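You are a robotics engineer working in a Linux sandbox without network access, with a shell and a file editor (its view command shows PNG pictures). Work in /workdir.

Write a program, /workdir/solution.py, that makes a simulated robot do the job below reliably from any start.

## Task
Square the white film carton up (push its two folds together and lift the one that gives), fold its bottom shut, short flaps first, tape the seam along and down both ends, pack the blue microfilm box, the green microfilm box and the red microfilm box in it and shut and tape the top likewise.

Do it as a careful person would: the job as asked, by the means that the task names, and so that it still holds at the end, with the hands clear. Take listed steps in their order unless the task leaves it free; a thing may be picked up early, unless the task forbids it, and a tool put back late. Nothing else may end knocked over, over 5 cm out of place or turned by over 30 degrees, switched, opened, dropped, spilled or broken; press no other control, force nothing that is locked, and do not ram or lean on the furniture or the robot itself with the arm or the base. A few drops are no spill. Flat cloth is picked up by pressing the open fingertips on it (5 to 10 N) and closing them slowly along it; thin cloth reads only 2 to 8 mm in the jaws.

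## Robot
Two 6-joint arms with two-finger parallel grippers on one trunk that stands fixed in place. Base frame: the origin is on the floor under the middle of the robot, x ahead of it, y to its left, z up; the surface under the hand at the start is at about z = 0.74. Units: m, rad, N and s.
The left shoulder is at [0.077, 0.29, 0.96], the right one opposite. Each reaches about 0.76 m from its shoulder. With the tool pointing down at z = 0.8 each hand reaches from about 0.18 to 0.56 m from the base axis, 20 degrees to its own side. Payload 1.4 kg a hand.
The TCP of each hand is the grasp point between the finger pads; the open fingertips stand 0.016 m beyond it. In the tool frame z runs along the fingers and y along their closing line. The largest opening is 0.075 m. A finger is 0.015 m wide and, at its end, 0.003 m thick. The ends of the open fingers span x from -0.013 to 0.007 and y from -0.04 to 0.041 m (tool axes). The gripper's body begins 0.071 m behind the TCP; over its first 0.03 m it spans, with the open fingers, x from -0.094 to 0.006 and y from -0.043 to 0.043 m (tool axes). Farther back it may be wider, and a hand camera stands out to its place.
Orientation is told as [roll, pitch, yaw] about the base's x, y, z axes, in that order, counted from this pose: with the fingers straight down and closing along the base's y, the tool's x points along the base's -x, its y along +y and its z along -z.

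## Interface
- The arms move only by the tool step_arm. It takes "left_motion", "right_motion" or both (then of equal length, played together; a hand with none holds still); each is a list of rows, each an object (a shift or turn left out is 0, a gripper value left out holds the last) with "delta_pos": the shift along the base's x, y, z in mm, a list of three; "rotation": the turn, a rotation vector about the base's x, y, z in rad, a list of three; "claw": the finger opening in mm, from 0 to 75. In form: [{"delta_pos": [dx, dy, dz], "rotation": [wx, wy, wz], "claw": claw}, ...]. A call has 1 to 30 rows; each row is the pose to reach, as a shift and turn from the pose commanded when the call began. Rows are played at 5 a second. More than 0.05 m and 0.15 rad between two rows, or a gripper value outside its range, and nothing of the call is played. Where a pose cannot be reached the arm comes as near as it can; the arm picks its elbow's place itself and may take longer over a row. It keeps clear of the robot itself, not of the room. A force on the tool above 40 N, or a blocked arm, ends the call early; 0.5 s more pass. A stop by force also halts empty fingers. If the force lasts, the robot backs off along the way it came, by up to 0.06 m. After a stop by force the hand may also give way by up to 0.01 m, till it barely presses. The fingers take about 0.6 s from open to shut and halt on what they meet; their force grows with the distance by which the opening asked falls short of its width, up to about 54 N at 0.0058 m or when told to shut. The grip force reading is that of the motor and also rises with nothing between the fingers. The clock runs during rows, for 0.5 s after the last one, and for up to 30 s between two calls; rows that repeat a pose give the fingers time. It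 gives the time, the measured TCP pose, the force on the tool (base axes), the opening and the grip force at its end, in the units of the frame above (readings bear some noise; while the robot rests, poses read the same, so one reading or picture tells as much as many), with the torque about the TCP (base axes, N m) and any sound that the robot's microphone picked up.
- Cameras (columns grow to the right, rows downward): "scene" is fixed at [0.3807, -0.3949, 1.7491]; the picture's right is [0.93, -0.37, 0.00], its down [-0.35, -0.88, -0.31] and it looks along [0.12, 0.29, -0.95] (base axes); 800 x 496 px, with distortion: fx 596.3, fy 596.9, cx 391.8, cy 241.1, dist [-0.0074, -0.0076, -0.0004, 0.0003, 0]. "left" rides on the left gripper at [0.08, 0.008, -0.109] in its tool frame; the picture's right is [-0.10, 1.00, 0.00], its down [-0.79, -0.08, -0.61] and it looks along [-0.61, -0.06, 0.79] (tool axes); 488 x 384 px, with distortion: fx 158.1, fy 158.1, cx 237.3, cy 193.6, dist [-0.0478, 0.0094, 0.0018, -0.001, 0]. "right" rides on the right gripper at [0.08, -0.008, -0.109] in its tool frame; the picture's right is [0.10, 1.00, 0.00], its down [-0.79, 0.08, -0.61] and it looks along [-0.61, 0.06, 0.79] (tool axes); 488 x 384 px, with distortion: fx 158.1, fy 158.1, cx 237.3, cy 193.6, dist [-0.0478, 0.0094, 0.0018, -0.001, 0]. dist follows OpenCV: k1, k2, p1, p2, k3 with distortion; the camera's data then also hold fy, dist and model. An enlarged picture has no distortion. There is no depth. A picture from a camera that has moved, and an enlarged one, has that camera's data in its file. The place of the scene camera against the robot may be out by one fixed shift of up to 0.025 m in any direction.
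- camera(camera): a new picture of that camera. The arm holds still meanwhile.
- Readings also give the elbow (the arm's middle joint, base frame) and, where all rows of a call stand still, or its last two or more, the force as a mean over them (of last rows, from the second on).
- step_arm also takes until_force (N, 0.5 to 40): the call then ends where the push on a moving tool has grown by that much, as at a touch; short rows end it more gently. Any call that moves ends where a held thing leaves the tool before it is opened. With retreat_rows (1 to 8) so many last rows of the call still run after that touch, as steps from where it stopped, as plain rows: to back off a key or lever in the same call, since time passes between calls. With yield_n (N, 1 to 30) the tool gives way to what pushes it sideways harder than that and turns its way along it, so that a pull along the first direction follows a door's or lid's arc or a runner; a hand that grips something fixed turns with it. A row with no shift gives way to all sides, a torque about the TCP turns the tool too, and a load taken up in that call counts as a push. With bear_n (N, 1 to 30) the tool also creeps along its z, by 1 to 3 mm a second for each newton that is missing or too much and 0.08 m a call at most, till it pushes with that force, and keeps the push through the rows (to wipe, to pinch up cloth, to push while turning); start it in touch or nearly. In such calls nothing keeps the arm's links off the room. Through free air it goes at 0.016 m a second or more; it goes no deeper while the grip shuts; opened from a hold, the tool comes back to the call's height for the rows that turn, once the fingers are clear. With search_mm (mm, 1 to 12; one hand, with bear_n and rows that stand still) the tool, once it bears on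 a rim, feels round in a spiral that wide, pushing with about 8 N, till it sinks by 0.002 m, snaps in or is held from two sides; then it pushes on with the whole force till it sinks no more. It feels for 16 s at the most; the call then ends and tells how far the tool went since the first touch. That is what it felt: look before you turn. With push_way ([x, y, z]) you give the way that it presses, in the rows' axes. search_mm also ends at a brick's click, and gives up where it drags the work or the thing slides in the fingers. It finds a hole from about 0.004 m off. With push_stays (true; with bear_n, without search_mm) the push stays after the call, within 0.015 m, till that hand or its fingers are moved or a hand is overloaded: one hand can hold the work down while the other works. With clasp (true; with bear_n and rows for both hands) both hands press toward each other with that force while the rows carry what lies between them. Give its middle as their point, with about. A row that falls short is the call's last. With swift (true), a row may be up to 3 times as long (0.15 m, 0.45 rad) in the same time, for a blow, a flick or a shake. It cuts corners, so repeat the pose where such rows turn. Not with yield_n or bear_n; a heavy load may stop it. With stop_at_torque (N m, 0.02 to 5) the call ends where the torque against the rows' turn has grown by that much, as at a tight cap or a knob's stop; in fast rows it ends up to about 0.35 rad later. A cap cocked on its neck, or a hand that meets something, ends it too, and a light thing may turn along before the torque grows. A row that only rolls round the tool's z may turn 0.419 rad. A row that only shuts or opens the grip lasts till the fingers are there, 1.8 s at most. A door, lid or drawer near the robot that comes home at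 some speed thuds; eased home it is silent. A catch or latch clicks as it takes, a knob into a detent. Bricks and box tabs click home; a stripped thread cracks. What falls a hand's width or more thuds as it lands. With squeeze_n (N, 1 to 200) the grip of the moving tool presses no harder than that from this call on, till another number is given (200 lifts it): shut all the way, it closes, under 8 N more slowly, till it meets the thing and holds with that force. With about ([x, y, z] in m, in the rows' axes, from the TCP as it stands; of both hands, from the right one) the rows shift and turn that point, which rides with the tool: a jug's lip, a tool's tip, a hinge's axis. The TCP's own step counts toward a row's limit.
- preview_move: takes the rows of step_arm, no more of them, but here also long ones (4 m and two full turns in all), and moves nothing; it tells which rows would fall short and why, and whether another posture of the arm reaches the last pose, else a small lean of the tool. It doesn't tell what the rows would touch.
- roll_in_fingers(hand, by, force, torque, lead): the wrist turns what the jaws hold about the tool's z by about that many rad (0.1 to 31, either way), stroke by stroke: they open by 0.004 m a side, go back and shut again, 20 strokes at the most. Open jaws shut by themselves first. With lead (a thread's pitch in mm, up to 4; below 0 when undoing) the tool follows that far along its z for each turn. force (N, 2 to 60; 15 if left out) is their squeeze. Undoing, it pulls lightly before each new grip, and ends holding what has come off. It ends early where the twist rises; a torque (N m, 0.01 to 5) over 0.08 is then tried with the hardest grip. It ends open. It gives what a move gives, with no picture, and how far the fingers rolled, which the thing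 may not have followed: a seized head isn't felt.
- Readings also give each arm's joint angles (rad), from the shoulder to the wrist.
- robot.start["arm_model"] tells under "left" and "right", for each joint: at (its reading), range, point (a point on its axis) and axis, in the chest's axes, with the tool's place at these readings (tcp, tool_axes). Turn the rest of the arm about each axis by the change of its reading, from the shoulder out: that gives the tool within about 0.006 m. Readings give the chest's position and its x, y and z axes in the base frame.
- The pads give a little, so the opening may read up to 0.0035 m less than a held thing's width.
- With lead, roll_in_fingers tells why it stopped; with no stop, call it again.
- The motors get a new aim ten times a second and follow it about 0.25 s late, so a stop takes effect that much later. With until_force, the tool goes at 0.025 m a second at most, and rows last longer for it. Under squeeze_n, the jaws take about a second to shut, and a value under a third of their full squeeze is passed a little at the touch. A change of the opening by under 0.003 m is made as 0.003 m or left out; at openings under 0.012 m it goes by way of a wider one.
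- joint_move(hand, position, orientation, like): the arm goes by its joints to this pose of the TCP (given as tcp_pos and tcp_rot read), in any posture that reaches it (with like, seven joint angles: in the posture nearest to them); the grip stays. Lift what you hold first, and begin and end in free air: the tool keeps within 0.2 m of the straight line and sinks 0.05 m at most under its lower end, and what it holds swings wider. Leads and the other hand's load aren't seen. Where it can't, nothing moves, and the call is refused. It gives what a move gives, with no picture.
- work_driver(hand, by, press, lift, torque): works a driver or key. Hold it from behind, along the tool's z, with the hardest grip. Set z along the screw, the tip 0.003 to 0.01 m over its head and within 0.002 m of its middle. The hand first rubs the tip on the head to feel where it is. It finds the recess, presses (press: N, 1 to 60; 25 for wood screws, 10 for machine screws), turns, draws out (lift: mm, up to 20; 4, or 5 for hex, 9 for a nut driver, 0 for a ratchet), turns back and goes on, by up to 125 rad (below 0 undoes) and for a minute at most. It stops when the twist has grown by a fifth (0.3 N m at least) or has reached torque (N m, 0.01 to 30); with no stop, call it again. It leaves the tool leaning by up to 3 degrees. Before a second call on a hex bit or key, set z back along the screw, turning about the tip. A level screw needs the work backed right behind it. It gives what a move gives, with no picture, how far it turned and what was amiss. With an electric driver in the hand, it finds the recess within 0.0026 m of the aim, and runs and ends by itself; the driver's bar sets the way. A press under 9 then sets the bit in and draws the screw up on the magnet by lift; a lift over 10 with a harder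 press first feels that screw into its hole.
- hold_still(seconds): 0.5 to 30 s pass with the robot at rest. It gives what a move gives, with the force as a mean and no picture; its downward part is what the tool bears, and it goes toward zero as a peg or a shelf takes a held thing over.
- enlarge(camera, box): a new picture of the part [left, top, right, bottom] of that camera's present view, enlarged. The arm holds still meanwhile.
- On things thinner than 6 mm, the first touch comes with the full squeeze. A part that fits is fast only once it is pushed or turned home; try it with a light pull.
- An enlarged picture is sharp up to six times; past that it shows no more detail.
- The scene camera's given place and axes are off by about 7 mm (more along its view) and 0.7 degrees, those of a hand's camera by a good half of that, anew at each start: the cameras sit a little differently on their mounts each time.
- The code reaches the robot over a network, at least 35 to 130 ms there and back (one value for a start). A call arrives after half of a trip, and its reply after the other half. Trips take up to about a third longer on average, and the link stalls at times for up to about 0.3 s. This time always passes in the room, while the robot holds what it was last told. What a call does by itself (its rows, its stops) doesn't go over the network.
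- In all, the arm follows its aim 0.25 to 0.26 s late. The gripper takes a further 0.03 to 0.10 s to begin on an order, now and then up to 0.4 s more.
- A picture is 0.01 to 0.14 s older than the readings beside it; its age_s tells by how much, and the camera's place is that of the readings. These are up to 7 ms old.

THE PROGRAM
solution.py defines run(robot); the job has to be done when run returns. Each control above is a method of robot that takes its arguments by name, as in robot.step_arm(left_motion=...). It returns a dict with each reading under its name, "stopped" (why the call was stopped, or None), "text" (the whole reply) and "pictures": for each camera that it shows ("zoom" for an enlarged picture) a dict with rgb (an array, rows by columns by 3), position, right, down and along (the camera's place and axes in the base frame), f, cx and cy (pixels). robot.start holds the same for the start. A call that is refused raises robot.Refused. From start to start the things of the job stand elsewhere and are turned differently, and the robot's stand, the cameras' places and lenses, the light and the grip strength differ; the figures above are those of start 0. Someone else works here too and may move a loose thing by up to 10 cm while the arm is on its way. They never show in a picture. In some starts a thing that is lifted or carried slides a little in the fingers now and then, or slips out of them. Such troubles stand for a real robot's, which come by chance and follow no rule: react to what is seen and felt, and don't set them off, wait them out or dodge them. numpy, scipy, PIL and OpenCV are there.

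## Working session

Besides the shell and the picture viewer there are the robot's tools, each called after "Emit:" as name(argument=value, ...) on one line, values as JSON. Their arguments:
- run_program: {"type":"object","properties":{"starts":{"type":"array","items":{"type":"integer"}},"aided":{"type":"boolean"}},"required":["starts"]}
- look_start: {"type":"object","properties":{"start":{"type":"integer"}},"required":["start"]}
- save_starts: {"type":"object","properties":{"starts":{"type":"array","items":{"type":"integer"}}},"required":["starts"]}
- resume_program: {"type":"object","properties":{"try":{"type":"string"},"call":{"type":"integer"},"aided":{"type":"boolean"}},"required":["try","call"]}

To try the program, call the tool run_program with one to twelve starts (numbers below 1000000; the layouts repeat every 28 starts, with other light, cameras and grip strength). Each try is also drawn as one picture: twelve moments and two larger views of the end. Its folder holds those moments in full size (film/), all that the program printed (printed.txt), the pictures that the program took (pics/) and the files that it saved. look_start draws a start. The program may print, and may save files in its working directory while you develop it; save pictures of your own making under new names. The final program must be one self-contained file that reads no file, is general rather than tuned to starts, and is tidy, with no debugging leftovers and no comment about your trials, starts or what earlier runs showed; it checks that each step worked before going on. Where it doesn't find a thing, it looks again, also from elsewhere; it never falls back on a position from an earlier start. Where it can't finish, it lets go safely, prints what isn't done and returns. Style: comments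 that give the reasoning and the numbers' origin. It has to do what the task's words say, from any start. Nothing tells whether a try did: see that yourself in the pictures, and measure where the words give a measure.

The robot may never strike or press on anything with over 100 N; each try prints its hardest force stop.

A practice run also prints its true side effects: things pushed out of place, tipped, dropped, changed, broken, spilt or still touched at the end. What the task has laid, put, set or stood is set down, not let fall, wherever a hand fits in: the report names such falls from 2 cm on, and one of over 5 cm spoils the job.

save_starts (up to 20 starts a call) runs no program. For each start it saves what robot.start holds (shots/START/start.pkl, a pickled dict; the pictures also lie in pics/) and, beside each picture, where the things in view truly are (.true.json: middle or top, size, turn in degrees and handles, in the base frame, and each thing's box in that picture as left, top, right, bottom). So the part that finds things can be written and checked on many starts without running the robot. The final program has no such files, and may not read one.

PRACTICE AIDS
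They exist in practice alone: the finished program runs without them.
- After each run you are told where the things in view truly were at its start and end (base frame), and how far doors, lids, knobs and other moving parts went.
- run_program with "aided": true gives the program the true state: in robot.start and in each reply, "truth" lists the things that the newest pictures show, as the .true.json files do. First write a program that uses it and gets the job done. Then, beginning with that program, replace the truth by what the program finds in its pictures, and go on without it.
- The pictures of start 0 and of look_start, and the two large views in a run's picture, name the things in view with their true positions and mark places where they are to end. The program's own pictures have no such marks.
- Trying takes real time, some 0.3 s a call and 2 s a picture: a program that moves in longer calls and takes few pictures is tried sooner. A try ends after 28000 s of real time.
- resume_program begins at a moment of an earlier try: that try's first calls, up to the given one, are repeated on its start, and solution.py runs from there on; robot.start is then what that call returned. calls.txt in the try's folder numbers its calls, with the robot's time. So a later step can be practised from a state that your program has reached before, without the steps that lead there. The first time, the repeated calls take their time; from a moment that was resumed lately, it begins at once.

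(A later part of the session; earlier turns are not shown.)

```bash
cd /workdir && ls && wc -l p/*.py d/*.py && cat p/00_geo.py p/10_arm.py
```

```text
__pycache__
d
dev.py
dry.py
ed.py
lay.py
layouts.pkl
lg.sh
mk.py
old
ov.py
p
pics
runs
sh.py
shots
solution.py
src
start0
t1.py
t2.py
t3.py
t4.py
t9.py
tr.py
v
   97 p/00_geo.py
  160 p/10_arm.py
  142 p/20_hands.py
  171 p/30_things.py
  215 p/35_view.py
  250 p/40_eyes.py
  108 p/50_carry.py
  393 p/60_job.py
   18 d/c1.py
   34 d/run.py
   34 d/spy.py
 1622 total
import math
import re
from dataclasses import dataclass, replace
import cv2
import numpy as np
from scipy.optimize import least_squares
from scipy.spatial.transform import Rotation

EX, EY, EZ = np.eye(3)
DOWN = np.diag([-1.0, 1.0, -1.0])          # tool axes at roll = pitch = yaw = 0
HANDS = ("left", "right")
SIDE = {"left": 1.0, "right": -1.0}        # sign of y on each hand's own side
OTHER = {"left": "right", "right": "left"}
TIP = np.array([0.0, 0.0, 0.016])          # fingertips in the tool frame
rad = np.radians


class Failed(Exception):
    """A step that did not work."""


# ---------------------------------------------------------------- geometry

def unit(v):
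    v = np.asarray(v, float)
    return v / np.linalg.norm(v)


def rot(axis, angle):
    return cv2.Rodrigues(unit(axis) * angle)[0]


def rotvec(R):
    return Rotation.from_matrix(R).as_rotvec()


def pose(p, R=np.eye(3)):
    T = np.eye(4)
    T[:3, :3], T[:3, 3] = R, p
    return T


def inv(T):
    return pose(-T[:3, :3].T @ T[:3, 3], T[:3, :3].T)


def app(T, points):
    return np.asarray(points, float) @ T[:3, :3].T + T[:3, 3]


def axes(z, x):
    """The rotation whose z is as given and whose x is as near to the given one as can be."""
    z = unit(z)
    x = unit(np.asarray(x, float) - z * np.dot(x, z))
    return np.column_stack([x, np.cross(z, x), z])


def tip_pose(p, R, tip=TIP):
    """The tool pose that brings the tool's point `tip` to p."""
    return pose(np.asarray(p, float) - R @ np.asarray(tip, float), R)


def moved(T, shift):
    return pose(T[:3, 3] + shift, T[:3, :3])


def raised(T, height):
    return moved(T, EZ * height)


def backed(T, distance):
    return moved(T, -T[:3, 2] * distance)


def between(A, B, f):
    turn = rotvec(B[:3, :3] @ A[:3, :3].T)
    return pose(A[:3, 3] + f * (B[:3, 3] - A[:3, 3]), cv2.Rodrigues(turn * f)[0] @ A[:3, :3])


def apart(A, B):
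    """Distance and angle between two poses."""
    cosine = (np.trace(A[:3, :3].T @ B[:3, :3]) - 1) / 2
    return np.linalg.norm(A[:3, 3] - B[:3, 3]), math.acos(min(1.0, max(-1.0, cosine)))


def wrap(angle, period=2 * np.pi):
    return (angle + period / 2) % period - period / 2


def flat_pose(x, y, yaw, z=0.0):
    return pose([x, y, z], rot(EZ, yaw))


def yaw_of(T):
    return math.atan2(T[1, 0], T[0, 0])


# ---------------------------------------------------------------- the arms

JOINTS = [0, 1, 3, 4, 5, 6]                # of the seven readings the third is a fixed dummy
STIFFNESS = np.array([300, 350, 350, 17, 13.5, 11.5])     # N m / rad: joint torque over lag, as read


class Arm:
    """Kinematics from robot.start: a yaw joint, three parallel pitch joints, a wrist yaw and a roll."""

    def __init__(self, start, hand):
        model = start["arm_model"][hand]
        chest = pose(start["chest position"], np.array(start["chest axes"]).T)
        self.at = np.array(model["at"])[JOINTS]
        self.axis = np.array([unit(chest[:3, :3] @ model["axis"][i]) for i in JOINTS])
        self.point = app(chest, np.array(model["point"])[JOINTS])
        self.lo, self.hi = np.array(model["range"])[JOINTS].T
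        tool = np.array(model["tool_axes"])
        self.tool = chest @ pose(model["tcp"], axes(tool[2], tool[0]))
        # The last two axes meet in the wrist point, which is fixed in the tool and lies in the arm's plane.
        self.point[4] += self.axis[4] * np.dot(self.point[5] - self.point[4], self.axis[4])
        self.wrist = app(inv(self.tool), self.point[4])
        self.heading = math.atan2(*(self.point[3] - self.point[0])[1::-1])
        plane = (self.point - self.point[0]) @ rot(EZ, self.heading)
        self.shoulder = plane[1, [0, 2]]
        links = np.diff(plane[1:5, [0, 2]], axis=0)
        self.length, self.slope = np.hypot(*links.T), np.arctan2(links[:, 1], links[:, 0])
        self.sense = -np.sign(self.axis[1:4] @ rot(EZ, self.heading)[:, 1])

    def chain(self, q):
        """The tool's pose, and the joints' places and axes."""
        T, points, directions = np.eye(4), [], []
        for axis, point, turn in zip(self.axis, self.point, q - self.at):
            points.append(T[:3, :3] @ point + T[:3, 3])
            directions.append(T[:3, :3] @ axis)
            R = cv2.Rodrigues(axis * turn)[0]
            T = T @ pose(point - R @ point, R)
        return T @ self.tool, np.array(points), np.array(directions)

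    def fk(self, q):
        return self.chain(q)[0]

    def ik(self, T, margin=0.02):
        """The joint angles for a tool pose, or None if any comes nearer to its stop than margin."""
        wrist = app(T, self.wrist) - self.point[0]
        heading = math.atan2(wrist[1], wrist[0])
        along = T[:3, 2] @ rot(EZ, heading)
        pitch = math.atan2(along[2], along[0])
        r = math.hypot(wrist[0], wrist[1]) - self.shoulder[0] - self.length[2] * math.cos(pitch)
        h = wrist[2] - self.shoulder[1] - self.length[2] * math.sin(pitch)
        a, b = self.length[:2]
        cosine = (r * r + h * h - a * a - b * b) / (2 * a * b)
        if abs(cosine) > 0.985:            # a straight elbow has no stiffness along the arm to plan on
            return None
        bend = math.acos(cosine)
        upper = math.atan2(h, r) + math.atan2(b * math.sin(bend), a + b * cosine)
        change = wrap(np.array([upper, upper - bend, pitch]) - self.slope)
        q = self.at.copy()
        q[0] += wrap(heading - self.heading) * np.sign(self.axis[0, 2])
        q[1:4] += self.sense * wrap(np.diff(change, prepend=0.0))
        if np.any(q[:4] < self.lo[:4] + margin) or np.any(q[:4] > self.hi[:4] - margin):
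            return None
        # What is left of the orientation is a turn about the fifth axis and then one about the sixth.
        rest = self.tool[:3, :3] @ self.fk(q)[:3, :3].T @ T[:3, :3] @ self.tool[:3, :3].T
        five, six = self.axis[4:]
        turn = math.atan2(np.dot(np.cross(six, rest @ six), five), np.dot(six, rest @ six))
        rest = rot(five, -turn) @ rest
        q[4] += turn
        q[5] = wrap(q[5] + math.atan2(np.dot(np.cross(five, rest @ five), six), np.dot(five, rest @ five)))
        return q if np.all(q > self.lo + margin) and np.all(q < self.hi - margin) else None

    def against(self, T, loads):
        """The pose to ask for so that the tool comes to rest at T under these loads, each a point of the
        tool and the force on it. The joints give like springs, so this also sets the force of a push."""
        q = self.ik(T, -1.0)
        if q is None:
            raise Failed("a pose is out of reach")
        _, points, directions = self.chain(q)
        torque = sum((np.cross(app(T, at) - points, force) * directions).sum(1) for at, force in loads)
        return self.fk(q - torque / STIFFNESS)

    def balls(self, q, on_tool):
        """The arm and what rides on its tool, as rows of x, y, z, radius."""
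        T, joint, _ = self.chain(q)
        links = [np.c_[np.linspace(joint[i], joint[i + 1], n), np.full(n, radius)]
                 for i, n, radius in ((3, 3, 0.04), (2, 8, 0.04), (1, 7, 0.045))]
        return np.vstack([np.c_[app(T, on_tool[:, :3]), on_tool[:, 3]]] + links)


def gripper_balls(opening):
    """The gripper in its own frame, as the hand and scene cameras show it: wedge-shaped fingers, flat on
    the +x side and slanted on the other, then the rail, the motor, the wrist and the camera on its stalk."""
    balls = []
    for z in (0.016, 0.006, -0.005, -0.018, -0.032, -0.046, -0.06):
        slant = np.interp(-z, [-0.016, 0.03, 0.06], [-0.006, -0.045, -0.095])
        thick = np.interp(-z, [-0.016, 0.009, 0.065], [0.003, 0.007, 0.026])
        for x in np.linspace(slant, 0.007, int((0.007 - slant) / 0.022) + 2):
            balls += [(x, s * (opening / 2 + t), z, 0.0) for s in (-1, 1) for t in (0.0, thick)]
    balls += [(x, y, -0.081, 0.012) for x in np.linspace(-0.085, -0.005, 5) for y in np.linspace(-0.033, 0.033, 4)]
    balls += [(-0.044, 0, z, 0.032) for z in (-0.11, -0.135, -0.167)]
    balls += [(x, 0, -0.122, 0.01) for x in (0.0, 0.02, 0.04, 0.06)] + [(0.087, 0, -0.12, 0.02)]
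    return np.array(balls)


class Room:
    """Obstacles as boxes, each a pose and its half sizes."""

    def __init__(self, boxes):
        self.names = list(boxes)
        self.R = np.array([T[:3, :3] for T, _ in boxes.values()])
        self.middle = np.array([T[:3, 3] for T, _ in boxes.values()])
        self.half = np.array([half for _, half in boxes.values()], float)

    def gaps(self, balls):
        """How far each box is from the nearest ball."""
        d = np.abs((balls[None, :, :3] - self.middle[:, None]) @ self.R) - self.half[:, None]
        return (np.linalg.norm(np.maximum(d, 0), axis=2) + np.minimum(d.max(2), 0) - balls[:, 3]).min(1)


def ball_gap(a, b):
    return (np.linalg.norm(a[:, None, :3] - b[None, :, :3], axis=2) - a[:, 3:] - b[:, 3]).min()


def find_way(start, goal, free, lo, hi):
    """Joint angles leading from start to goal through free postures: straight if that is free, else by
    two trees grown toward each other (RRT-connect), and then with its corners cut."""
    def clear(a, b):
        n = int(np.abs(b - a).max() / 0.04) + 1
        order = sorted(range(1, n + 1), key=lambda i: -(i & -i))      # coarse to fine, to fail early
        return all(free(a + (b - a) * i / n) for i in order)

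    def grow(tree, target):
        i = int(np.argmin(np.linalg.norm(np.array([path[-1] for path in tree]) - target, axis=1)))
        step = target - tree[i][-1]
        q = tree[i][-1] + step * min(1.0, 0.35 / max(np.abs(step).max(), 1e-9))
        if not clear(tree[i][-1], q):
            return None
        tree.append(tree[i] + [q])
        return q

    if clear(start, goal):
        return [start, goal]
    dice = np.random.default_rng(0)
    trees = [[start]], [[goal]]
    for k in range(1500):
        one, other = trees[k % 2], trees[1 - k % 2]
        around = start + (goal - start) * dice.random()
        q = grow(one, np.clip(around + dice.normal(0, 0.4 + k / 600, 6), lo, hi))
        met = q
        while met is not None:
            met = grow(other, q)
            if met is not None and np.allclose(met, q):
                way = trees[0][-1] + trees[1][-1][-2::-1]
                for _ in range(40):
                    i, j = sorted(dice.integers(0, len(way), 2))
                    if j > i + 1 and clear(way[i], way[j]):
                        way = way[:i + 1] + way[j:]
                return way
    return None
```

```bash
cd /workdir && cat p/20_hands.py p/30_things.py
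```

```text
# ---------------------------------------------------------------- moving

ARM_GAP = 0.03                             # the robot refuses to bring its arms much nearer to each other
NO_BALLS = np.zeros((0, 4))


class Hands:
    """Both arms: what they were last told, where they are, and moves along lines or round obstacles."""

    def __init__(self, robot):
        self.robot = robot
        self.reply = robot.start
        self.arm = {h: Arm(robot.start, h) for h in HANDS}
        self.aim = {h: self.at(h) for h in HANDS}
        self.load = {h: NO_BALLS for h in HANDS}               # balls of what is carried, in the tool frame
        self.weight = {h: [] for h in HANDS}                   # and its weight as a load

    def obstacles(self):
        return {}

    def at(self, hand):
        turn = Rotation.from_euler("xyz", self.reply[hand + "_tcp_rot"]).as_matrix()
        return pose(self.reply[hand + "_tcp_pos"], turn @ DOWN)

    def joints(self, hand):
        return np.array(self.reply[hand + "_joint angles"])[JOINTS]

    def width(self, hand):
        return self.reply[hand + "_width"]

    def shape(self, hand, opening=None):
        return np.vstack([gripper_balls(self.width(hand) if opening is None else opening), self.load[hand]])

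    def carry(self, hand, grip=None, balls=NO_BALLS, weight=0.0, middle=(0, 0, 0)):
        """Note what a hand holds; grip is the tool's pose in the thing's frame."""
        back = np.eye(4) if grip is None else inv(grip)
        self.load[hand] = np.c_[app(back, balls[:, :3]), balls[:, 3]]
        self.weight[hand] = [(app(back, middle), -weight * EZ)]

    def pushing(self, hand, T, force=(0, 0, 0), at=TIP):
        """The aim with which the tool rests at T, bears what it carries and pushes with this force."""
        return self.arm[hand].against(T, self.weight[hand] + [(at, -np.asarray(force, float))])

    def wait(self, seconds):
        self.reply = self.robot.hold_still(seconds=seconds)

    def go(self, left=None, right=None, step=0.03, turn=0.1, claw=None, rest=0, **options):
        """Straight moves through one pose or a list of them for each hand, by step and turn a row, with
        `rest` still rows at the end. claw gives openings in m."""
        claw = claw or {}
        ways = {h: [self.aim[h]] + (T if isinstance(T, list) else [T])
                for h, T in zip(HANDS, (left, right)) if T is not None}
        count = max([len(w) for w in ways.values()] + [2])
        ways.update({h: [self.aim[h]] * count for h in claw if h not in ways})
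        rows = []
        for k in range(count - 1):
            n = max(1, math.ceil(max(max(np.divide(apart(w[k], w[k + 1]), (step, turn))) for w in ways.values())))
            rows += [{h: between(w[k], w[k + 1], (i + 1) / n) for h, w in ways.items()} for i in range(n)]
        rows += rows[-1:] * rest
        while rows:
            motion = {h + "_motion": [{"delta_pos": (1e3 * (row[h][:3, 3] - self.aim[h][:3, 3])).tolist(),
                                       "rotation": rotvec(row[h][:3, :3] @ self.aim[h][:3, :3].T).tolist(),
                                       **({"claw": 1e3 * claw[h]} if h in claw else {})} for row in rows[:30]]
                      for h in ways}
            self.reply = self.robot.step_arm(**motion, **options)
            why = self.reply["stopped"] or ("out of reach" if "out of reach" in self.reply["text"] else None)
            if why is None:
                self.aim.update(rows[:30][-1])
                rows = rows[30:]
                continue
            # After a stop the robot counts on from where the tools are.
            self.aim.update({h: self.at(h) for h in ways})
            if "left the tool" not in why or any(len(self.load[h]) for h in ways):
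                raise Failed("a move was cut short: " + why)
            # A flap sliding off an empty hand counts as a lost load, too; that move simply goes on.
            rows = rows[int(re.search(r"row (\d+)", why).group(1)) - 1:]
            rows = [{h: between(self.aim[h], rows[0][h], f) for h in ways} for f in (0.33, 0.67)] + rows

    def move(self, hand, poses, claw=None, **options):
        self.go(**{hand: poses}, claw=None if claw is None else {hand: claw}, **options)

    def jaws(self, hand, opening, **options):
        self.go(claw={hand: opening}, rest=2, **options)

    def relax(self, hand):
        """Stop pushing: aim at where the tool is."""
        self.move(hand, self.pushing(hand, self.at(hand)), step=0.01)

    def catch_up(self, ends):
        """Soft arms trail what friction holds back, so add what these hands still lack of their ends."""
        for _ in range(3):
            self.go(**{h: moved(self.aim[h], (T - self.at(h))[:3, 3] * [1, 1, 0]) for h, T in ends.items()},
                    step=0.006, rest=2)

    def room(self, ignore=()):
        return Room({name: box for name, box in self.obstacles().items() if not name.startswith(tuple(ignore))})

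    def clearance(self, hand, poses, shape, room, margin=0.06):
        """The least gap to the obstacles over these poses; -1 if one of them is out of reach."""
        joints = []
        for T in poses:
            joints.append(self.arm[hand].ik(T, margin))
            if joints[-1] is None:
                return -1.0
        return min(room.gaps(self.arm[hand].balls(q, shape)).min() for q in joints)

    def withdraw(self, hand, claw=None):
        self.travel(hand, pose([0.3, SIDE[hand] * 0.4, 1.0], rot(EY, -rad(15)) @ DOWN), claw)

    def travel(self, hand, goal, claw=None, ignore=(), margin=0.025, step=0.04):
        """Bring one hand to a pose, round the obstacles and the other arm."""
        arm, other = self.arm[hand], OTHER[hand]
        goal = self.pushing(hand, goal)
        start, end = arm.ik(self.aim[hand], -0.01), arm.ik(goal, 0.0)
        if end is None:
            raise Failed("a pose is out of the %s arm's reach" % hand)
        start = self.joints(hand) if start is None else start
        room = self.room(ignore)
        shape = self.shape(hand) if claw is None else np.vstack([self.shape(hand), gripper_balls(claw)])
        fellow = self.arm[other].balls(self.joints(other), self.shape(other))[::2]

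        def gaps(q):
            balls = arm.balls(q, shape)
            return np.append(room.gaps(balls), ball_gap(balls[::2], fellow) - ARM_GAP)

        # What is nearer than the margin at either end may be passed as near as that, but only near that end.
        ends = [(q, np.minimum(gaps(q), margin) - 0.003) for q in (start, end)]

        def free(q):
            need = np.min([least + 0.06 * np.abs(q - there).max() for there, least in ends], axis=0)
            return np.all(gaps(q) > np.minimum(need, margin - 0.003))

        way = find_way(start, end, free, np.maximum(arm.lo + 0.05, [-1.6, -1, 0.4, -2, 0, -3]), arm.hi - 0.05)
        if way is None:
            raise Failed("no free way for the %s arm" % hand)
        poses = []
        for a, b in zip(way, way[1:]):
            n = int(max(np.abs(b - a).max() / 0.09, apart(arm.fk(a), arm.fk(b))[0] / (0.8 * step))) + 1
            poses += [arm.fk(a + (b - a) * (i + 1) / n) for i in range(n)] + [arm.fk(b)]
        self.move(hand, poses[:-1], claw, step=step + 0.008, turn=0.145)


# ---------------------------------------------------------------- the things of the job
# Sizes are those of the job's own things, measured once from enlarged pictures.

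TABLE = 0.74
LONG, WIDE, CARD = 0.12, 0.085, 0.0035     # half length and width between the inner faces; thickness
WALL, END_WALL, FLAP = 0.058, 0.0545, 0.085    # half heights of the long and short walls; flap length
OPEN, SHUT = (0, 0, 0, 0), (90, 90, 90, 90)    # flap angles: near, left, far, right
BOX = np.array([0.049, 0.02, 0.049])       # half sizes of a microfilm box
COLOURS = ("blue", "green", "red")
FLAT = 2.0                                 # degrees between the walls of the flat carton
JAWS_OPEN = 0.072
STRADDLE = 0.038                           # the opening with which one hand holds both long flaps down


@dataclass
class Carton:
    """The carton at a place on the table: x away from the robot, y along its length to the left.
    Lying, the place is under its lower long wall and the upper flaps face the robot."""
    place: np.ndarray
    standing: bool = False
    square: float = 90.0                   # angle between a long and a short wall
    upper: tuple = OPEN
    lower: tuple = OPEN

    def middle(self):
        """The frame in the middle of the tube, z toward the upper flaps."""
        if self.standing:
            return self.place @ pose(EZ * (WALL + (FLAP if self.lower == OPEN else CARD)))
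        a = rad(self.square)
        return self.place @ pose([0, -WIDE * math.cos(a), WIDE * math.sin(a) + CARD], rot(EY, -np.pi / 2))

    def top(self):
        """The frame in the middle of the opening, at the height of the long flaps' creases."""
        return self.middle() @ pose(EZ * WALL)

    def plates(self):
        """Walls and flaps as boxes: a pose and half sizes each."""
        a, middle, plates = rad(self.square), self.middle(), {}
        across = WIDE * np.array([math.sin(a), -math.cos(a), 0])
        corners = [-across - LONG * EY, -across + LONG * EY, across + LONG * EY, across - LONG * EY]
        for i in range(4):
            p, q = corners[i], corners[(i + 1) % 4]
            along, half, height = unit(q - p), np.linalg.norm(q - p) / 2, (WALL, END_WALL)[i % 2]
            out = np.cross(EZ, along)
            plates["wall %d" % i] = (middle @ pose((p + q + out * CARD) / 2, axes(out, along)),
                                     [half, height, CARD / 2])
            for end, angles in ((1, self.upper), (-1, self.lower)):
                c, s = math.cos(rad(angles[i])), math.sin(rad(angles[i]))
                way, face = end * EZ * c - out * s, out * c + end * EZ * s
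                centre = (p + q + way * FLAP + face * CARD) / 2 + end * EZ * height
                plates["flap %d %d" % (i, end)] = (middle @ pose(centre, axes(face, along)),
                                                   [half, FLAP / 2, CARD / 2])
        return plates


# The tape gun's frame, as it lies: x from the handle to the roller, z up. The tape leaves toward +y.
ROLLER, ROLLER_R = np.array([0.141, -0.05, 0.0]), 0.0125
ROLL, ROLL_R = np.array([0.034, 0.0075, 0.0]), 0.055
HANDLE_Y, GUN_HALF = -0.017, np.array([0.154, 0.063, 0.029])
HANDLE = (pose([-0.092, HANDLE_Y, 0]), (0.0615, 0.011, 0.015))
GUN_BALLS = np.array([(x, HANDLE_Y, 0, 0.016) for x in np.linspace(-0.14, -0.03, 6)]
                     + [(*(ROLL + 0.03 * rot(EZ, a)[:, 0]), 0.029) for a in np.arange(8) * np.pi / 4]
                     + [(x, y, z, 0.0125) for x, y in ((0.141, -0.05), (0.137, -0.03), (0.11, -0.028))
                        for z in (-0.016, 0.016)])
BOX_BALLS = np.array([(x, 0, z, 0.02) for x in np.linspace(-0.032, 0.032, 3) for z in np.linspace(-0.029, 0.029, 3)])


@dataclass(frozen=True)
class Kind:
    """What is needed to find, grip and carry a loose thing."""
    title: str
    hand: str
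    lookouts: list                         # where that hand looks for it; None is the scene camera
    blocks: list                           # its shape as an obstacle
    balls: np.ndarray                      # and as a load
    width: float                           # in the jaws
    squeeze: float
    weight: float
    middle: tuple = (0, 0, 0)


KINDS = {colour: Kind(colour + " box", "left", [None, (0.36, 0.22, 1.0), (0.42, 0.04, 1.02), (0.4, 0.4, 1.0)],
                      [(np.eye(4), BOX)], BOX_BALLS, 0.04, 20, 1.5) for colour in COLOURS}
KINDS["gun"] = Kind("tape gun", "right", [(0.42, -0.5, 0.96), (0.32, -0.42, 1.0), (0.42, -0.6, 0.96), None],
                    [(pose([0.066, 0, 0]), (0.088, *GUN_HALF[1:])), HANDLE], GUN_BALLS, 0.022, 200, 4.3, (0.02, 0, 0))


def leaning(side, lean, pitch=0.0, turn=0.0):
    """Fingers down and closing along x, the wrist leaning toward the side's end (+1 left) and back toward
    the robot by pitch, all turned about the vertical. The camera is on the left. Angles in degrees."""
    down = [0, -side * math.sin(rad(lean)), -math.cos(rad(lean))]
    return rot(EZ, rad(turn)) @ rot(EY, -rad(pitch)) @ axes(down, EY)


def on_flap(out, crease, angle, r):
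    """A point on a flap's outer face, r from its crease, with the flap's direction and outward normal."""
    c, s = math.cos(rad(angle)), math.sin(rad(angle))
    way, face = EZ * c - out * s, out * c + EZ * s
    return crease + way * r + face * CARD, way, face


def creaser(side, angle):
    """Shut fingertips on the middle of a short flap. The left hand has its slanted side toward the flap,
    so it must lean farther to stay clear of it."""
    out = side * EY
    point, _, face = on_flap(out, out * LONG - EZ * CARD, angle, 0.06)
    lean = np.interp(angle, [0, 105], [58, 34] if side > 0 else [35, 20])
    return tip_pose(point + 0.0015 * face, leaning(side, lean, 15 if side > 0 else 25))


def presser(height):
    """The right gripper with its slanted side level, which is long enough to lie on both short flaps."""
    z = rot(EZ, rad(2)) @ rot(EX, -rad(49.5)) @ EY
    return tip_pose([-0.034, 0.066, height], axes(z, EZ), (-0.006, 0, 0.016))


def flap_grip(flip, pitch):
    """The left jaws from above on the middle of the left short flap, the wrist back toward the robot."""
    return pose([0, LONG + CARD / 2, FLAP - 0.02], rot(EY, -rad(pitch)) @ axes(-EZ, flip * EX))


def far_grip(angle):
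    """The left jaws round the left edge of the far flap. They point nearly along its crease, so that
    folding it is mostly a roll of the wrist."""
    point, way, face = on_flap(EX, EX * WIDE, angle, 0.052)
    return pose(point - face * CARD / 2 + EY * 0.103, axes(-way * math.cos(rad(70)) - EY * math.sin(rad(70)), -way))


def anchor(angle, lift=0.0):
    """The right fingertips on the far flap."""
    point, _, face = on_flap(EX, EX * WIDE, angle, 0.045)
    return tip_pose(point + face * lift - EY * 0.06, leaning(-1, 18, 18))


def holder(angle, lift=0.0):
    """The left hand, open by STRADDLE, with its near fingertip on the near flap. When that is shut, the
    other fingertip is on the far flap."""
    point, _, face = on_flap(-EX, -EX * WIDE, angle, WIDE - 0.018)
    R = leaning(1, 36, np.interp(angle, [0, 90], [15, 0]), 22)
    return tip_pose(point + face * lift + EY * 0.078, R, TIP - np.sign(R[0, 1]) * EY * (STRADDLE / 2 + 0.001))


def steadier(lift=0.0):
    """The shut left fingertips on the lid, turned so that the left arm passes above the right one."""
    return tip_pose([-0.045, 0.06, CARD + lift], leaning(1, 11, 25) @ rot(EZ, -np.pi / 2))


def clasp(side):
    """A shut hand's tips at the origin, on an end wall. They only bite within 30 degrees of its normal;
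    within that, slant and pitch are those that leave each wrist the most room."""
    slant, pitch = np.radians((66, 30) if side > 0 else (65, 40))
    z = rot(EY, pitch) @ [math.cos(slant), -side * math.sin(slant), 0]
    return tip_pose(np.zeros(3), axes(z, -side * EY), (0.005, 0, 0.016))


def gun_grip(flip, x, lean=0):
    """The tool in the gun's frame, from above on the handle; flip 1 has the camera toward the roller.
    With a lean the wrist stays back toward the handle's end."""
    return backed(pose([x, HANDLE_Y, 0], rot(EY, -rad(lean)) @ axes(-EZ, flip * EX)), -0.008)


def box_grip(flip, x=0.0, lean=0, tilt=0, depth=0.014):
    """The tool in a box's frame (x along it, z up), on its two large faces and depth below its top."""
    return pose([x, 0, BOX[2] - depth], rot(EX, rad(tilt)) @ rot(EY, -rad(lean)) @ axes(-EZ, flip * EX))


def gun_at(y, z, lean):
    """The gun's pose with its roller over the seam, the handle leaning to the left by lean degrees."""
    return tip_pose([0, y, z], axes(-EX, -rot(EX, -rad(lean)) @ EZ), ROLLER)
```

```bash
cd /workdir && cat p/60_job.py
```

```text
# ---------------------------------------------------------------- the job

BENCH_Y = -0.16         # the carton is worked on here, where the right hand can lead the gun round both ends
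ROLL_YAW = -4           # degrees; turned so, it is clasped with both wrists well within their range
PACK_Y = 0.09           # and packed here, where the left hand reaches straight down into all of it
SLOTS = (-0.062, 0, 0.062)     # along the carton: room for a finger between boxes, and for the gripper at the ends
CLEAR_Y = 0.262         # clasping the carton, the left wrist comes down as far out as BENCH_Y + 0.4


class Job(Carrier):
    def __init__(self, robot):
        super().__init__(robot)
        self.gun_home = None
        self.packed = []

    def lying_place(self):
        """Lying, the carton is 0.286 m long; that fits between the table's edge and the leaflet."""
        return flat_pose(max(0.44, self.front + 0.16), BENCH_Y, rad(ROLL_YAW), TABLE)

    def standing_place(self, yaw=3):
        """A turn of 3 degrees keeps both arms away from their joints' stops while folding and taping."""
        return flat_pose(max(0.43, self.front + 0.1), BENCH_Y, rad(yaw), TABLE)

    def packing_place(self):
        return flat_pose(max(0.39, self.front + 0.1), PACK_Y, 0, TABLE)

    def gun_places(self):
        """Out of the right arm's way, and turned so that it can be taken for taping."""
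        room = self.room(["gun", "table", "stand"])
        places = [flat_pose(max(0.42, self.front + 0.07), y, rad(yaw), TABLE + GUN_HALF[2])
                  for y in (-0.6, -0.62, -0.64, -0.66) for yaw in (50, 35)]
        return [T for T in places if self.free_at("gun", T, room, 0.015)]

    def survey(self):
        self.calibrate()
        view = self.view()
        self.read_table(view)
        seen = {colour: spot(view, colour) for colour in COLOURS}
        self.loose = {colour: T for colour, T in seen.items() if T is not None}
        self.find_carton()
        for name in KINDS:
            if name not in self.loose:
                self.find(name)

    def park_gun(self):
        def remember():
            if self.gun_home is None:
                self.gun_home = self.held["right"][2]

        self.shift("gun", GUN_GRIPS, self.gun_places(), remember)

    def park_boxes(self):
        """Stand the boxes where they leave room for the work, and can be taken from straight above."""
        carton = Carton(self.packing_place(), True, lower=SHUT)

        def parked(colour, T):
            later = Room({**{name: box for name, box in self.obstacles().items()
                             if not name.startswith((colour, "carton"))}, **carton.plates()})
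            corners = block(T, BOX)
            return (corners[:, 1].min() > CLEAR_Y and corners[:, 1].max() < self.left_edge + 0.01
                    and any(self.fits(colour, T, grip, later) for grip in PACKING_GRIPS))

        for _ in range(6):
            waiting = [c for c in COLOURS if c not in self.packed and not parked(c, self.loose[c])]
            if not waiting:
                return
            plans = []
            for colour in waiting:
                room = self.room([colour, "table", "stand"])
                places = [flat_pose(x, y, rad(yaw), TABLE + BOX[2]) for y in (0.35, 0.33, 0.4, 0.45)
                          for x in np.arange(max(self.front + 0.04, 0.3), 0.58, 0.02) for yaw in (90, 270)]
                places = [T for T in places if self.free_at(colour, T, room, 0.034) and parked(colour, T)]
                for rank, least in enumerate((0.012, 0.003)):
                    plan = self.plan_shift(colour, self.loose[colour], BOX_GRIPS, places, self.room([colour]), least)
                    if plan:
                        plans.append((rank, -self.loose[colour][1, 3], colour, places))
                        break
            if not plans:
                raise Failed("no grip reaches the %s box" % waiting[0])
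            self.shift(min(plans)[2], BOX_GRIPS, min(plans)[3])
        raise Failed("the boxes are still in the way")

    def drag(self):
        """Slide the flat carton to the bench under a fingertip of each hand."""
        goal = self.lying_place()
        for _ in range(4):
            self.look()
            start = self.carton.place
            shift, turn = apart(start, goal)
            if shift < 0.022 and turn < rad(6):
                return

            def tips(place, height, force=0.0):
                poses = []
                for hand, y in zip(HANDS, (0.07, -0.2)):
                    point = app(place, [-0.03, y, height])
                    out = (point - self.arm[hand].point[0]) * [1, 1, 0]
                    lean = np.interp(np.linalg.norm(out), [0.4, 0.56], [0, rad(22)])
                    R = axes(unit(out) * math.sin(lean) - EZ * math.cos(lean), -out)
                    poses.append(self.pushing(hand, tip_pose(point, R), -force * EZ))
                return poses

            for hand, T in zip(HANDS, tips(start, 0.05)):
                self.travel(hand, T, 0.0)
            self.check_carton()
            self.go(*tips(start, 0.012), step=0.01)
            self.go(*tips(start, 0.004, 5), step=0.004, rest=2)
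            ends = {h: goal @ inv(start) @ self.at(h) for h in HANDS}
            way = [tips(between(start, goal, f), 0.004, 5) for f in np.linspace(0.1, 1, 10)]
            self.go(*map(list, zip(*way)), step=0.012, rest=2)
            self.catch_up(ends)
            self.carton.place = goal
            self.go(*[raised(self.at(h), 0.04) for h in HANDS], step=0.01)
        raise Failed("the flat carton does not follow the fingers")

    def look(self, *shapes):
        self.check_boxes(self.find_carton(*shapes))

    def square(self):
        """The left fingertip holds the lower layer by the ledge where its long flap sticks out, 4 mm
        beyond the short flap above. The right one pushes the right fold toward the left one and, as it
        gives, lifts it along its arc. A crease only keeps 90 degrees after a bend to 135 held for 25 s."""
        place = self.carton.place

        def left(x, z):
            return place @ tip_pose([x, 0, z], leaning(1, 0, 29))

        def right(point, angle=0):
            tilt = np.interp(angle, [0, 50, 90, 170], [0.25, 0.6, 0.7, 0.4])
            return place @ tip_pose(point, rot(EX, tilt) @ rot(EY, -0.4) @ DOWN, (0, 0.003, 0.016))

        def arc(angle, r=0.155):
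            way = rot(EX, -rad(angle))
            return right([0, -LONG, 0.003] + way @ [0, -r, -np.interp(angle, [0, 20], [-low, 0.004])], angle)

        self.travel("left", left(-0.11, 0.04), 0.0)
        self.travel("right", right([0, -0.303, 0.04]), 0.0)
        self.check_carton()
        # The fingertips are not quite where they are read, so both feel for their level first.
        self.go(left(-0.11, 0.022), right([0, -0.303, 0.014]), step=0.01)
        self.go(left(-0.11, 0), right([0, -0.303, -0.008]), step=0.004, rest=1)
        top = app(self.at("left"), TIP)[2] - TABLE
        low = app(self.at("right"), (0, 0.003, 0.016))[2] - TABLE
        log("    levels", top - 0.0112, low)  #D
        self.move("left", [left(-0.11, top + 0.01), left(-0.165, top + 0.01), left(-0.165, top - 0.004)], step=0.01)
        self.move("left", left(-0.134, top - 0.004), step=0.004)
        self.go(left(-0.132, top - 0.02), right([0, -0.303, low + 0.002]), step=0.004)
        self.move("right", [arc(angle) for angle in (*range(0, 20, 2), *range(20, 136, 5))], step=0.01)
        self.wait(25)
        self.move("right", [arc(angle) for angle in range(130, 74, -5)] + [arc(65, 0.2)])
        self.move("left", [left(-0.15, top + 0.03), left(-0.19, top + 0.06)], step=0.015)
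        self.carton.square = 90.0
        self.look(*[replace(self.carton, square=angle) for angle in (90, 80, 100, 65, 45, 25, FLAT)])
        if abs(self.carton.square - 90) > 10:
            raise Failed("the carton has not stayed square")

    def roll(self, goal):
        """Turn the carton by a quarter, top away from the robot, and set it down at goal. It hangs between
        two fingertips on its end walls. They are set off its centre of mass so that it swings most of
        the way round when lifted; lowering it about its far edge does the rest."""
        carton = self.carton
        if carton.standing:
            pivot, edge, hang = np.array([-0.055, 0, 0.152]), WIDE + CARD, 68
            after, near = Carton(goal, upper=carton.lower, lower=carton.upper), WALL + FLAP
        else:
            taped = carton.lower == SHUT
            pivot = np.array([-0.04, 0, 0.098]) if taped else np.array([-0.038, 0, 0.0945])
            edge, hang = (WALL + CARD, 68) if taped else (WALL + FLAP, 76)
            after, near = replace(carton, place=goal, standing=True, square=90.0), WIDE + CARD

        def tips(axle, back=0.0, press=0.0, lift=0.0):
            return [self.pushing(h, axle @ pose(SIDE[h] * (LONG + CARD + back) * EY) @ clasp(SIDE[h]),
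                                 lift * EZ - SIDE[h] * press * axle[:3, 1]) for h in HANDS]

        def carry(axles, step):
            self.go(*map(list, zip(*[tips(axle, 0, 7, 0.6) for axle in axles])), step=step, rest=2)

        # A tube that isn't quite square leans sideways.
        foot = flat_pose(*carton.middle()[:2, 3], yaw_of(carton.place), TABLE)
        axle = foot @ pose(pivot)
        for hand, T in zip(HANDS, tips(axle, 0.028)):
            self.travel(hand, T, 0.0, margin=0.018)
        self.check_carton()
        self.go(*tips(axle), step=0.01)
        self.go(*tips(axle, 0, 7), step=0.005, rest=2)
        gap = np.linalg.norm(app(self.at("left"), TIP) - app(self.at("right"), TIP))
        log("    gap", gap)  #D
        arm = np.array([pivot[0] - edge, 0, pivot[2]])
        arc = [goal @ pose(rot(EY, rad(angle)) @ arm - near * EX) for angle in np.linspace(hang, 90, 5)]
        height = np.linalg.norm(arm) + 0.012
        carry([pose(app(foot, [pivot[0] + 0.04, 0, height]), goal[:3, :3])], 0.008)
        carry([moved(arc[0], [-0.01, 0, TABLE + height - arc[0][2, 3]])], 0.012)
        self.wait(1)
        carry(arc, 0.008)
        self.go(*tips(arc[-1], 0.004), step=0.006)
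        self.go(*tips(arc[-1], 0.03), step=0.015)
        self.carton = after
        self.look(after, replace(carton, place=goal))
        if self.carton.standing != after.standing:
            raise Failed("the carton has not turned over")

    def slide(self, goal):
        """Draw the standing carton to goal by its left short flap."""
        for _ in range(4):
            start, top = self.carton.place, self.carton.top()
            shift, turn = apart(start, goal)
            if shift < 0.012 and turn < rad(2.5):
                return
            change, room = goal @ inv(start), self.room(["carton"])
            grips = [top @ flap_grip(flip, pitch) for pitch in (0, 15, 30, 45) for flip in (1, -1)]
            grips = [T for T in grips if self.clearance("left", [T, backed(T, 0.06), change @ T, backed(change @ T, 0.06)],
                                                        gripper_balls(0.04), room, 0.12) > 0.01]
            if not grips:
                raise Failed("the carton is out of the left hand's reach")
            self.travel("left", backed(grips[0], 0.06), 0.04)
            self.check_carton()
            self.move("left", grips[0], step=0.012)
            self.grip_flap("left")
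            end = change @ self.at("left")
            self.move("left", change @ grips[0], step=0.012, turn=0.04, rest=2)
            self.catch_up({"left": end})
            self.relax("left")
            self.jaws("left", 0.03)
            self.move("left", backed(self.aim["left"], 0.06), step=0.02)
            self.carton.place = goal
            self.look()
        raise Failed("the carton does not follow the hand")

    def grip_flap(self, hand):
        self.jaws(hand, 0.0, squeeze_n=30)
        self.wait(0.5)
        log("    flap", self.width(hand))  #D

    def crease(self, most):
        """Fold both short flaps in at once, so that the pushes cancel. Held down for a while, they spring
        back only halfway."""
        top = self.carton.top()

        def tips(*angles):
            return [[top @ creaser(SIDE[h], angle) for angle in angles] for h in HANDS]

        for hand, (T,) in zip(HANDS, tips(-25)):
            self.travel(hand, T, 0.0, margin=0.018)
        self.check_carton()
        self.go(*tips(*np.linspace(-15, most, 13)))
        self.wait(12)
        self.go(*tips(*np.linspace(most, 45, 7)))
        self.go(*[raised(T, 0.05) for T, in tips(40)])
        self.carton.upper = (0, 52, 0, 52)

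    def close(self):
        """Shut the upper flaps, the short ones first. The left hand stays on them till they are taped."""
        self.crease(108 if self.carton.lower == OPEN else 100)        # with boxes inside they go no deeper
        self.look()
        top = self.carton.top()
        self.travel("left", top @ backed(far_grip(0), 0.06), 0.03, margin=0.018)
        self.travel("right", top @ presser(0.08), 0.0, margin=0.015)
        self.check_carton()
        self.move("right", top @ presser(-0.004), step=0.01, rest=1)
        self.move("left", top @ far_grip(0), step=0.01)
        self.grip_flap("left")
        # From about 40 degrees on, the far flap itself keeps the short ones down.
        self.move("left", [top @ far_grip(angle) for angle in range(5, 46, 5)])
        self.move("right", top @ presser(0.09), step=0.02)
        self.move("left", [top @ far_grip(angle) for angle in range(50, 71, 5)])
        self.carton.upper = (0, 90, 68, 90)
        self.travel("right", top @ anchor(68, 0.025), margin=0.012)
        self.move("right", self.pushing("right", top @ anchor(68), -3 * EZ), step=0.008)
        self.jaws("left", 0.014)
        self.move("left", raised(top @ backed(far_grip(68), 0.06), 0.004), step=0.012)
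        self.move("right", [self.pushing("right", top @ anchor(angle), -force * EZ)
                            for angle, force in ((75, 6), (82, 8), (90, 14))], step=0.006, rest=2)
        self.carton.upper = (0, 90, 90, 90)
        log("    anchor", app(inv(top) @ self.at("right"), TIP))  #D
        self.travel("left", raised(top @ holder(-10), 0.04), STRADDLE, margin=0.012)
        self.move("left", top @ holder(-10), step=0.012)
        self.move("left", [self.pushing("left", top @ holder(angle), -top[:3, :3] @ on_flap(-EX, 0, angle, 0)[2] * force)
                           for angle, force in [(a, 3) for a in range(0, 90, 6)] + [(90, 8), (90, 16)]], step=0.008, rest=2)
        self.carton.upper = SHUT
        log("    holder", app(inv(top) @ self.at("left"), TIP))  #D
        self.move("right", raised(top @ anchor(90), 0.05), step=0.01)
        self.find_carton(hands=["right"])
        log("    holder", app(inv(self.carton.top()) @ self.at("left"), TIP))  #D

    def tape(self):
        """Lead the gun's roller up the right end wall, along the seam and down the left end wall."""
        self.take("gun", lambda T: TAPING_GRIP)
        _, grip, park = self.held["right"]
        top = self.carton.top()
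        roller = app(inv(grip), ROLLER)
        offset = np.zeros(3)               # where the roller is read, less where it truly is

        def aim(y, z, lean, along=0.0, down=0.0):
            return self.pushing("right", top @ moved(gun_at(y, z, lean), offset) @ grip,
                                top[:3, :3] @ [0, along, -down], roller)

        def lead(*points, step=0.006):
            self.move("right", [aim(*point) for point in points], step=step, turn=0.05, rest=1)

        def press(*point):
            """The roller is far out from the wrist, so its true place is found by pressing it on."""
            axis = 1 if point[3] else 2
            for _ in range(2):
                lead(point)
                offset[axis] = app(inv(top) @ self.at("right"), roller)[axis] - point[axis - 1]
                log("    offset", offset, self.reply["right_ft_force"])  #D
            lead(point)

        wall, lid = LONG + CARD + ROLLER_R, CARD + ROLLER_R
        self.travel("right", top @ gun_at(-wall - 0.045, -0.055, -25) @ grip, margin=0.02, step=0.03)
        self.wait(0.5)  #D
        self.view(), self.view("right"), self.view("left"), self.robot.dev_gun(top @ gun_at(-wall - 0.045, -0.055, -25), top)  #D
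        lead((-wall - 0.01, -0.055, -25))
        press(-wall, -0.055, -25, 5.5, 0)
        lead((-wall, 0, -20, 5.5), (-wall + 0.002, lid, -10, 3), (-LONG, lid + 0.003, 5))
        press(-0.105, lid, 15, 0, 5)
        lead((-0.05, lid, 15, 0, 5))
        self.view()  #D
        # The tape now holds the flaps, and the left hand gets out of the way.
        self.move("left", [top @ holder(90), top @ holder(90, 0.04)], step=0.01)
        self.withdraw("left", 0.0)
        lead((0.08, lid, 15, 0, 5), (0.108, lid, 45, 0, 5), (0.112, lid, 80, 0, 4), (0.113, lid, 88, 0, 4))
        self.view()  #D
        # The carton would slide away from the roller on its end wall, so the left hand comes back on the lid.
        self.travel("left", top @ steadier(0.03), margin=0.018)
        self.move("left", [top @ steadier(), self.pushing("left", top @ steadier(), -13 * EZ)], step=0.006, rest=1)
        lead((LONG + 0.006, lid, 88, 0, 1), (wall, 0.003, 90, -1))
        press(wall, -0.012, 95, -5.5, 0)
        # Tipped back, the gun brings its blade to the tape, which parts as the gun is drawn away.
        lead((wall, -0.055, 95, -5.5), (wall, -0.055, 80, -4), (wall + 0.004, -0.055, 68, -4), (wall + 0.035, -0.055, 70))
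        lead((wall + 0.065, -0.045, 72), step=0.012)
        self.move("left", [top @ steadier(), top @ steadier(0.04)], step=0.01)
        self.withdraw("left")
        self.set_down("right", park)
        self.look()

    def pack(self):
        """Stand the boxes side by side across the carton. High up the arm only reaches with a leaning
        hand, and only the carton's left end; so each box goes in there and straightens on the way down."""
        for colour, y in zip(COLOURS, SLOTS):
            if colour in self.packed:
                continue

            def choose(T):
                room = self.room([colour])
                return max(PACKING_GRIPS, key=lambda grip: self.fits(colour, T, grip, room))

            def over(y, height):
                T = self.carton.place @ flat_pose(-0.016, y, np.pi * (grip[0, 0] > 0), 2 * CARD + BOX[2]) @ grip
                lean = np.interp(height, [0.02, 0.22], [0, rad(28)])
                return pose(T[:3, 3] + EZ * height, rot(self.carton.place[:3, 1], -lean) @ T[:3, :3])

            self.take(colour, choose)
            grip = self.held["left"][1]
            self.travel("left", over(SLOTS[-1], 0.225), margin=0.016, step=0.03)
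            self.check_carton()
            self.check_grip("left")
            way = [over(SLOTS[-1], height) for height in np.linspace(0.205, 0.025, 10)] + [over(y, 0.02)]
            self.move("left", [self.pushing("left", T) for T in way], step=0.012)
            self.move("left", self.pushing("left", over(y, -0.002)), step=0.006, rest=2)
            log("    in", app(inv(over(y, 0)), self.at("left")[:3, 3]), self.reply["left_ft_force"])  #D
            self.release("left")
            self.jaws("left", 0.052)
            self.packed.append(colour)
            self.move("left", [over(y, 0.045), over(SLOTS[-1], 0.06), over(SLOTS[-1], 0.15)], step=0.02)
            self.view("left")  #D

    def return_gun(self):
        self.shift("gun", GUN_GRIPS, [self.gun_home])
        for hand in HANDS:
            self.withdraw(hand)
        self.view()  #D

    def steps(self):
        return [("finding the things", self.survey),
                ("moving the tape gun aside", self.park_gun),
                ("moving the boxes aside", self.park_boxes),
                ("pulling the flat carton into reach", self.drag),
                ("squaring the carton", self.square),
                ("standing it bottom up", lambda: self.roll(self.standing_place(ROLL_YAW))),
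                ("lining it up", lambda: self.slide(self.standing_place())),
                ("folding the bottom shut", self.close),
                ("taping the bottom", self.tape),
                ("laying it on its side", lambda: self.roll(self.lying_place())),
                ("standing it upright", lambda: self.roll(self.standing_place(ROLL_YAW))),
                ("drawing it to the boxes", lambda: self.slide(self.packing_place())),
                ("packing the boxes", self.pack),
                ("drawing it back", lambda: self.slide(self.standing_place())),
                ("folding the top shut", self.close),
                ("taping the top", self.tape),
                ("putting the tape gun back", self.return_gun)]
```

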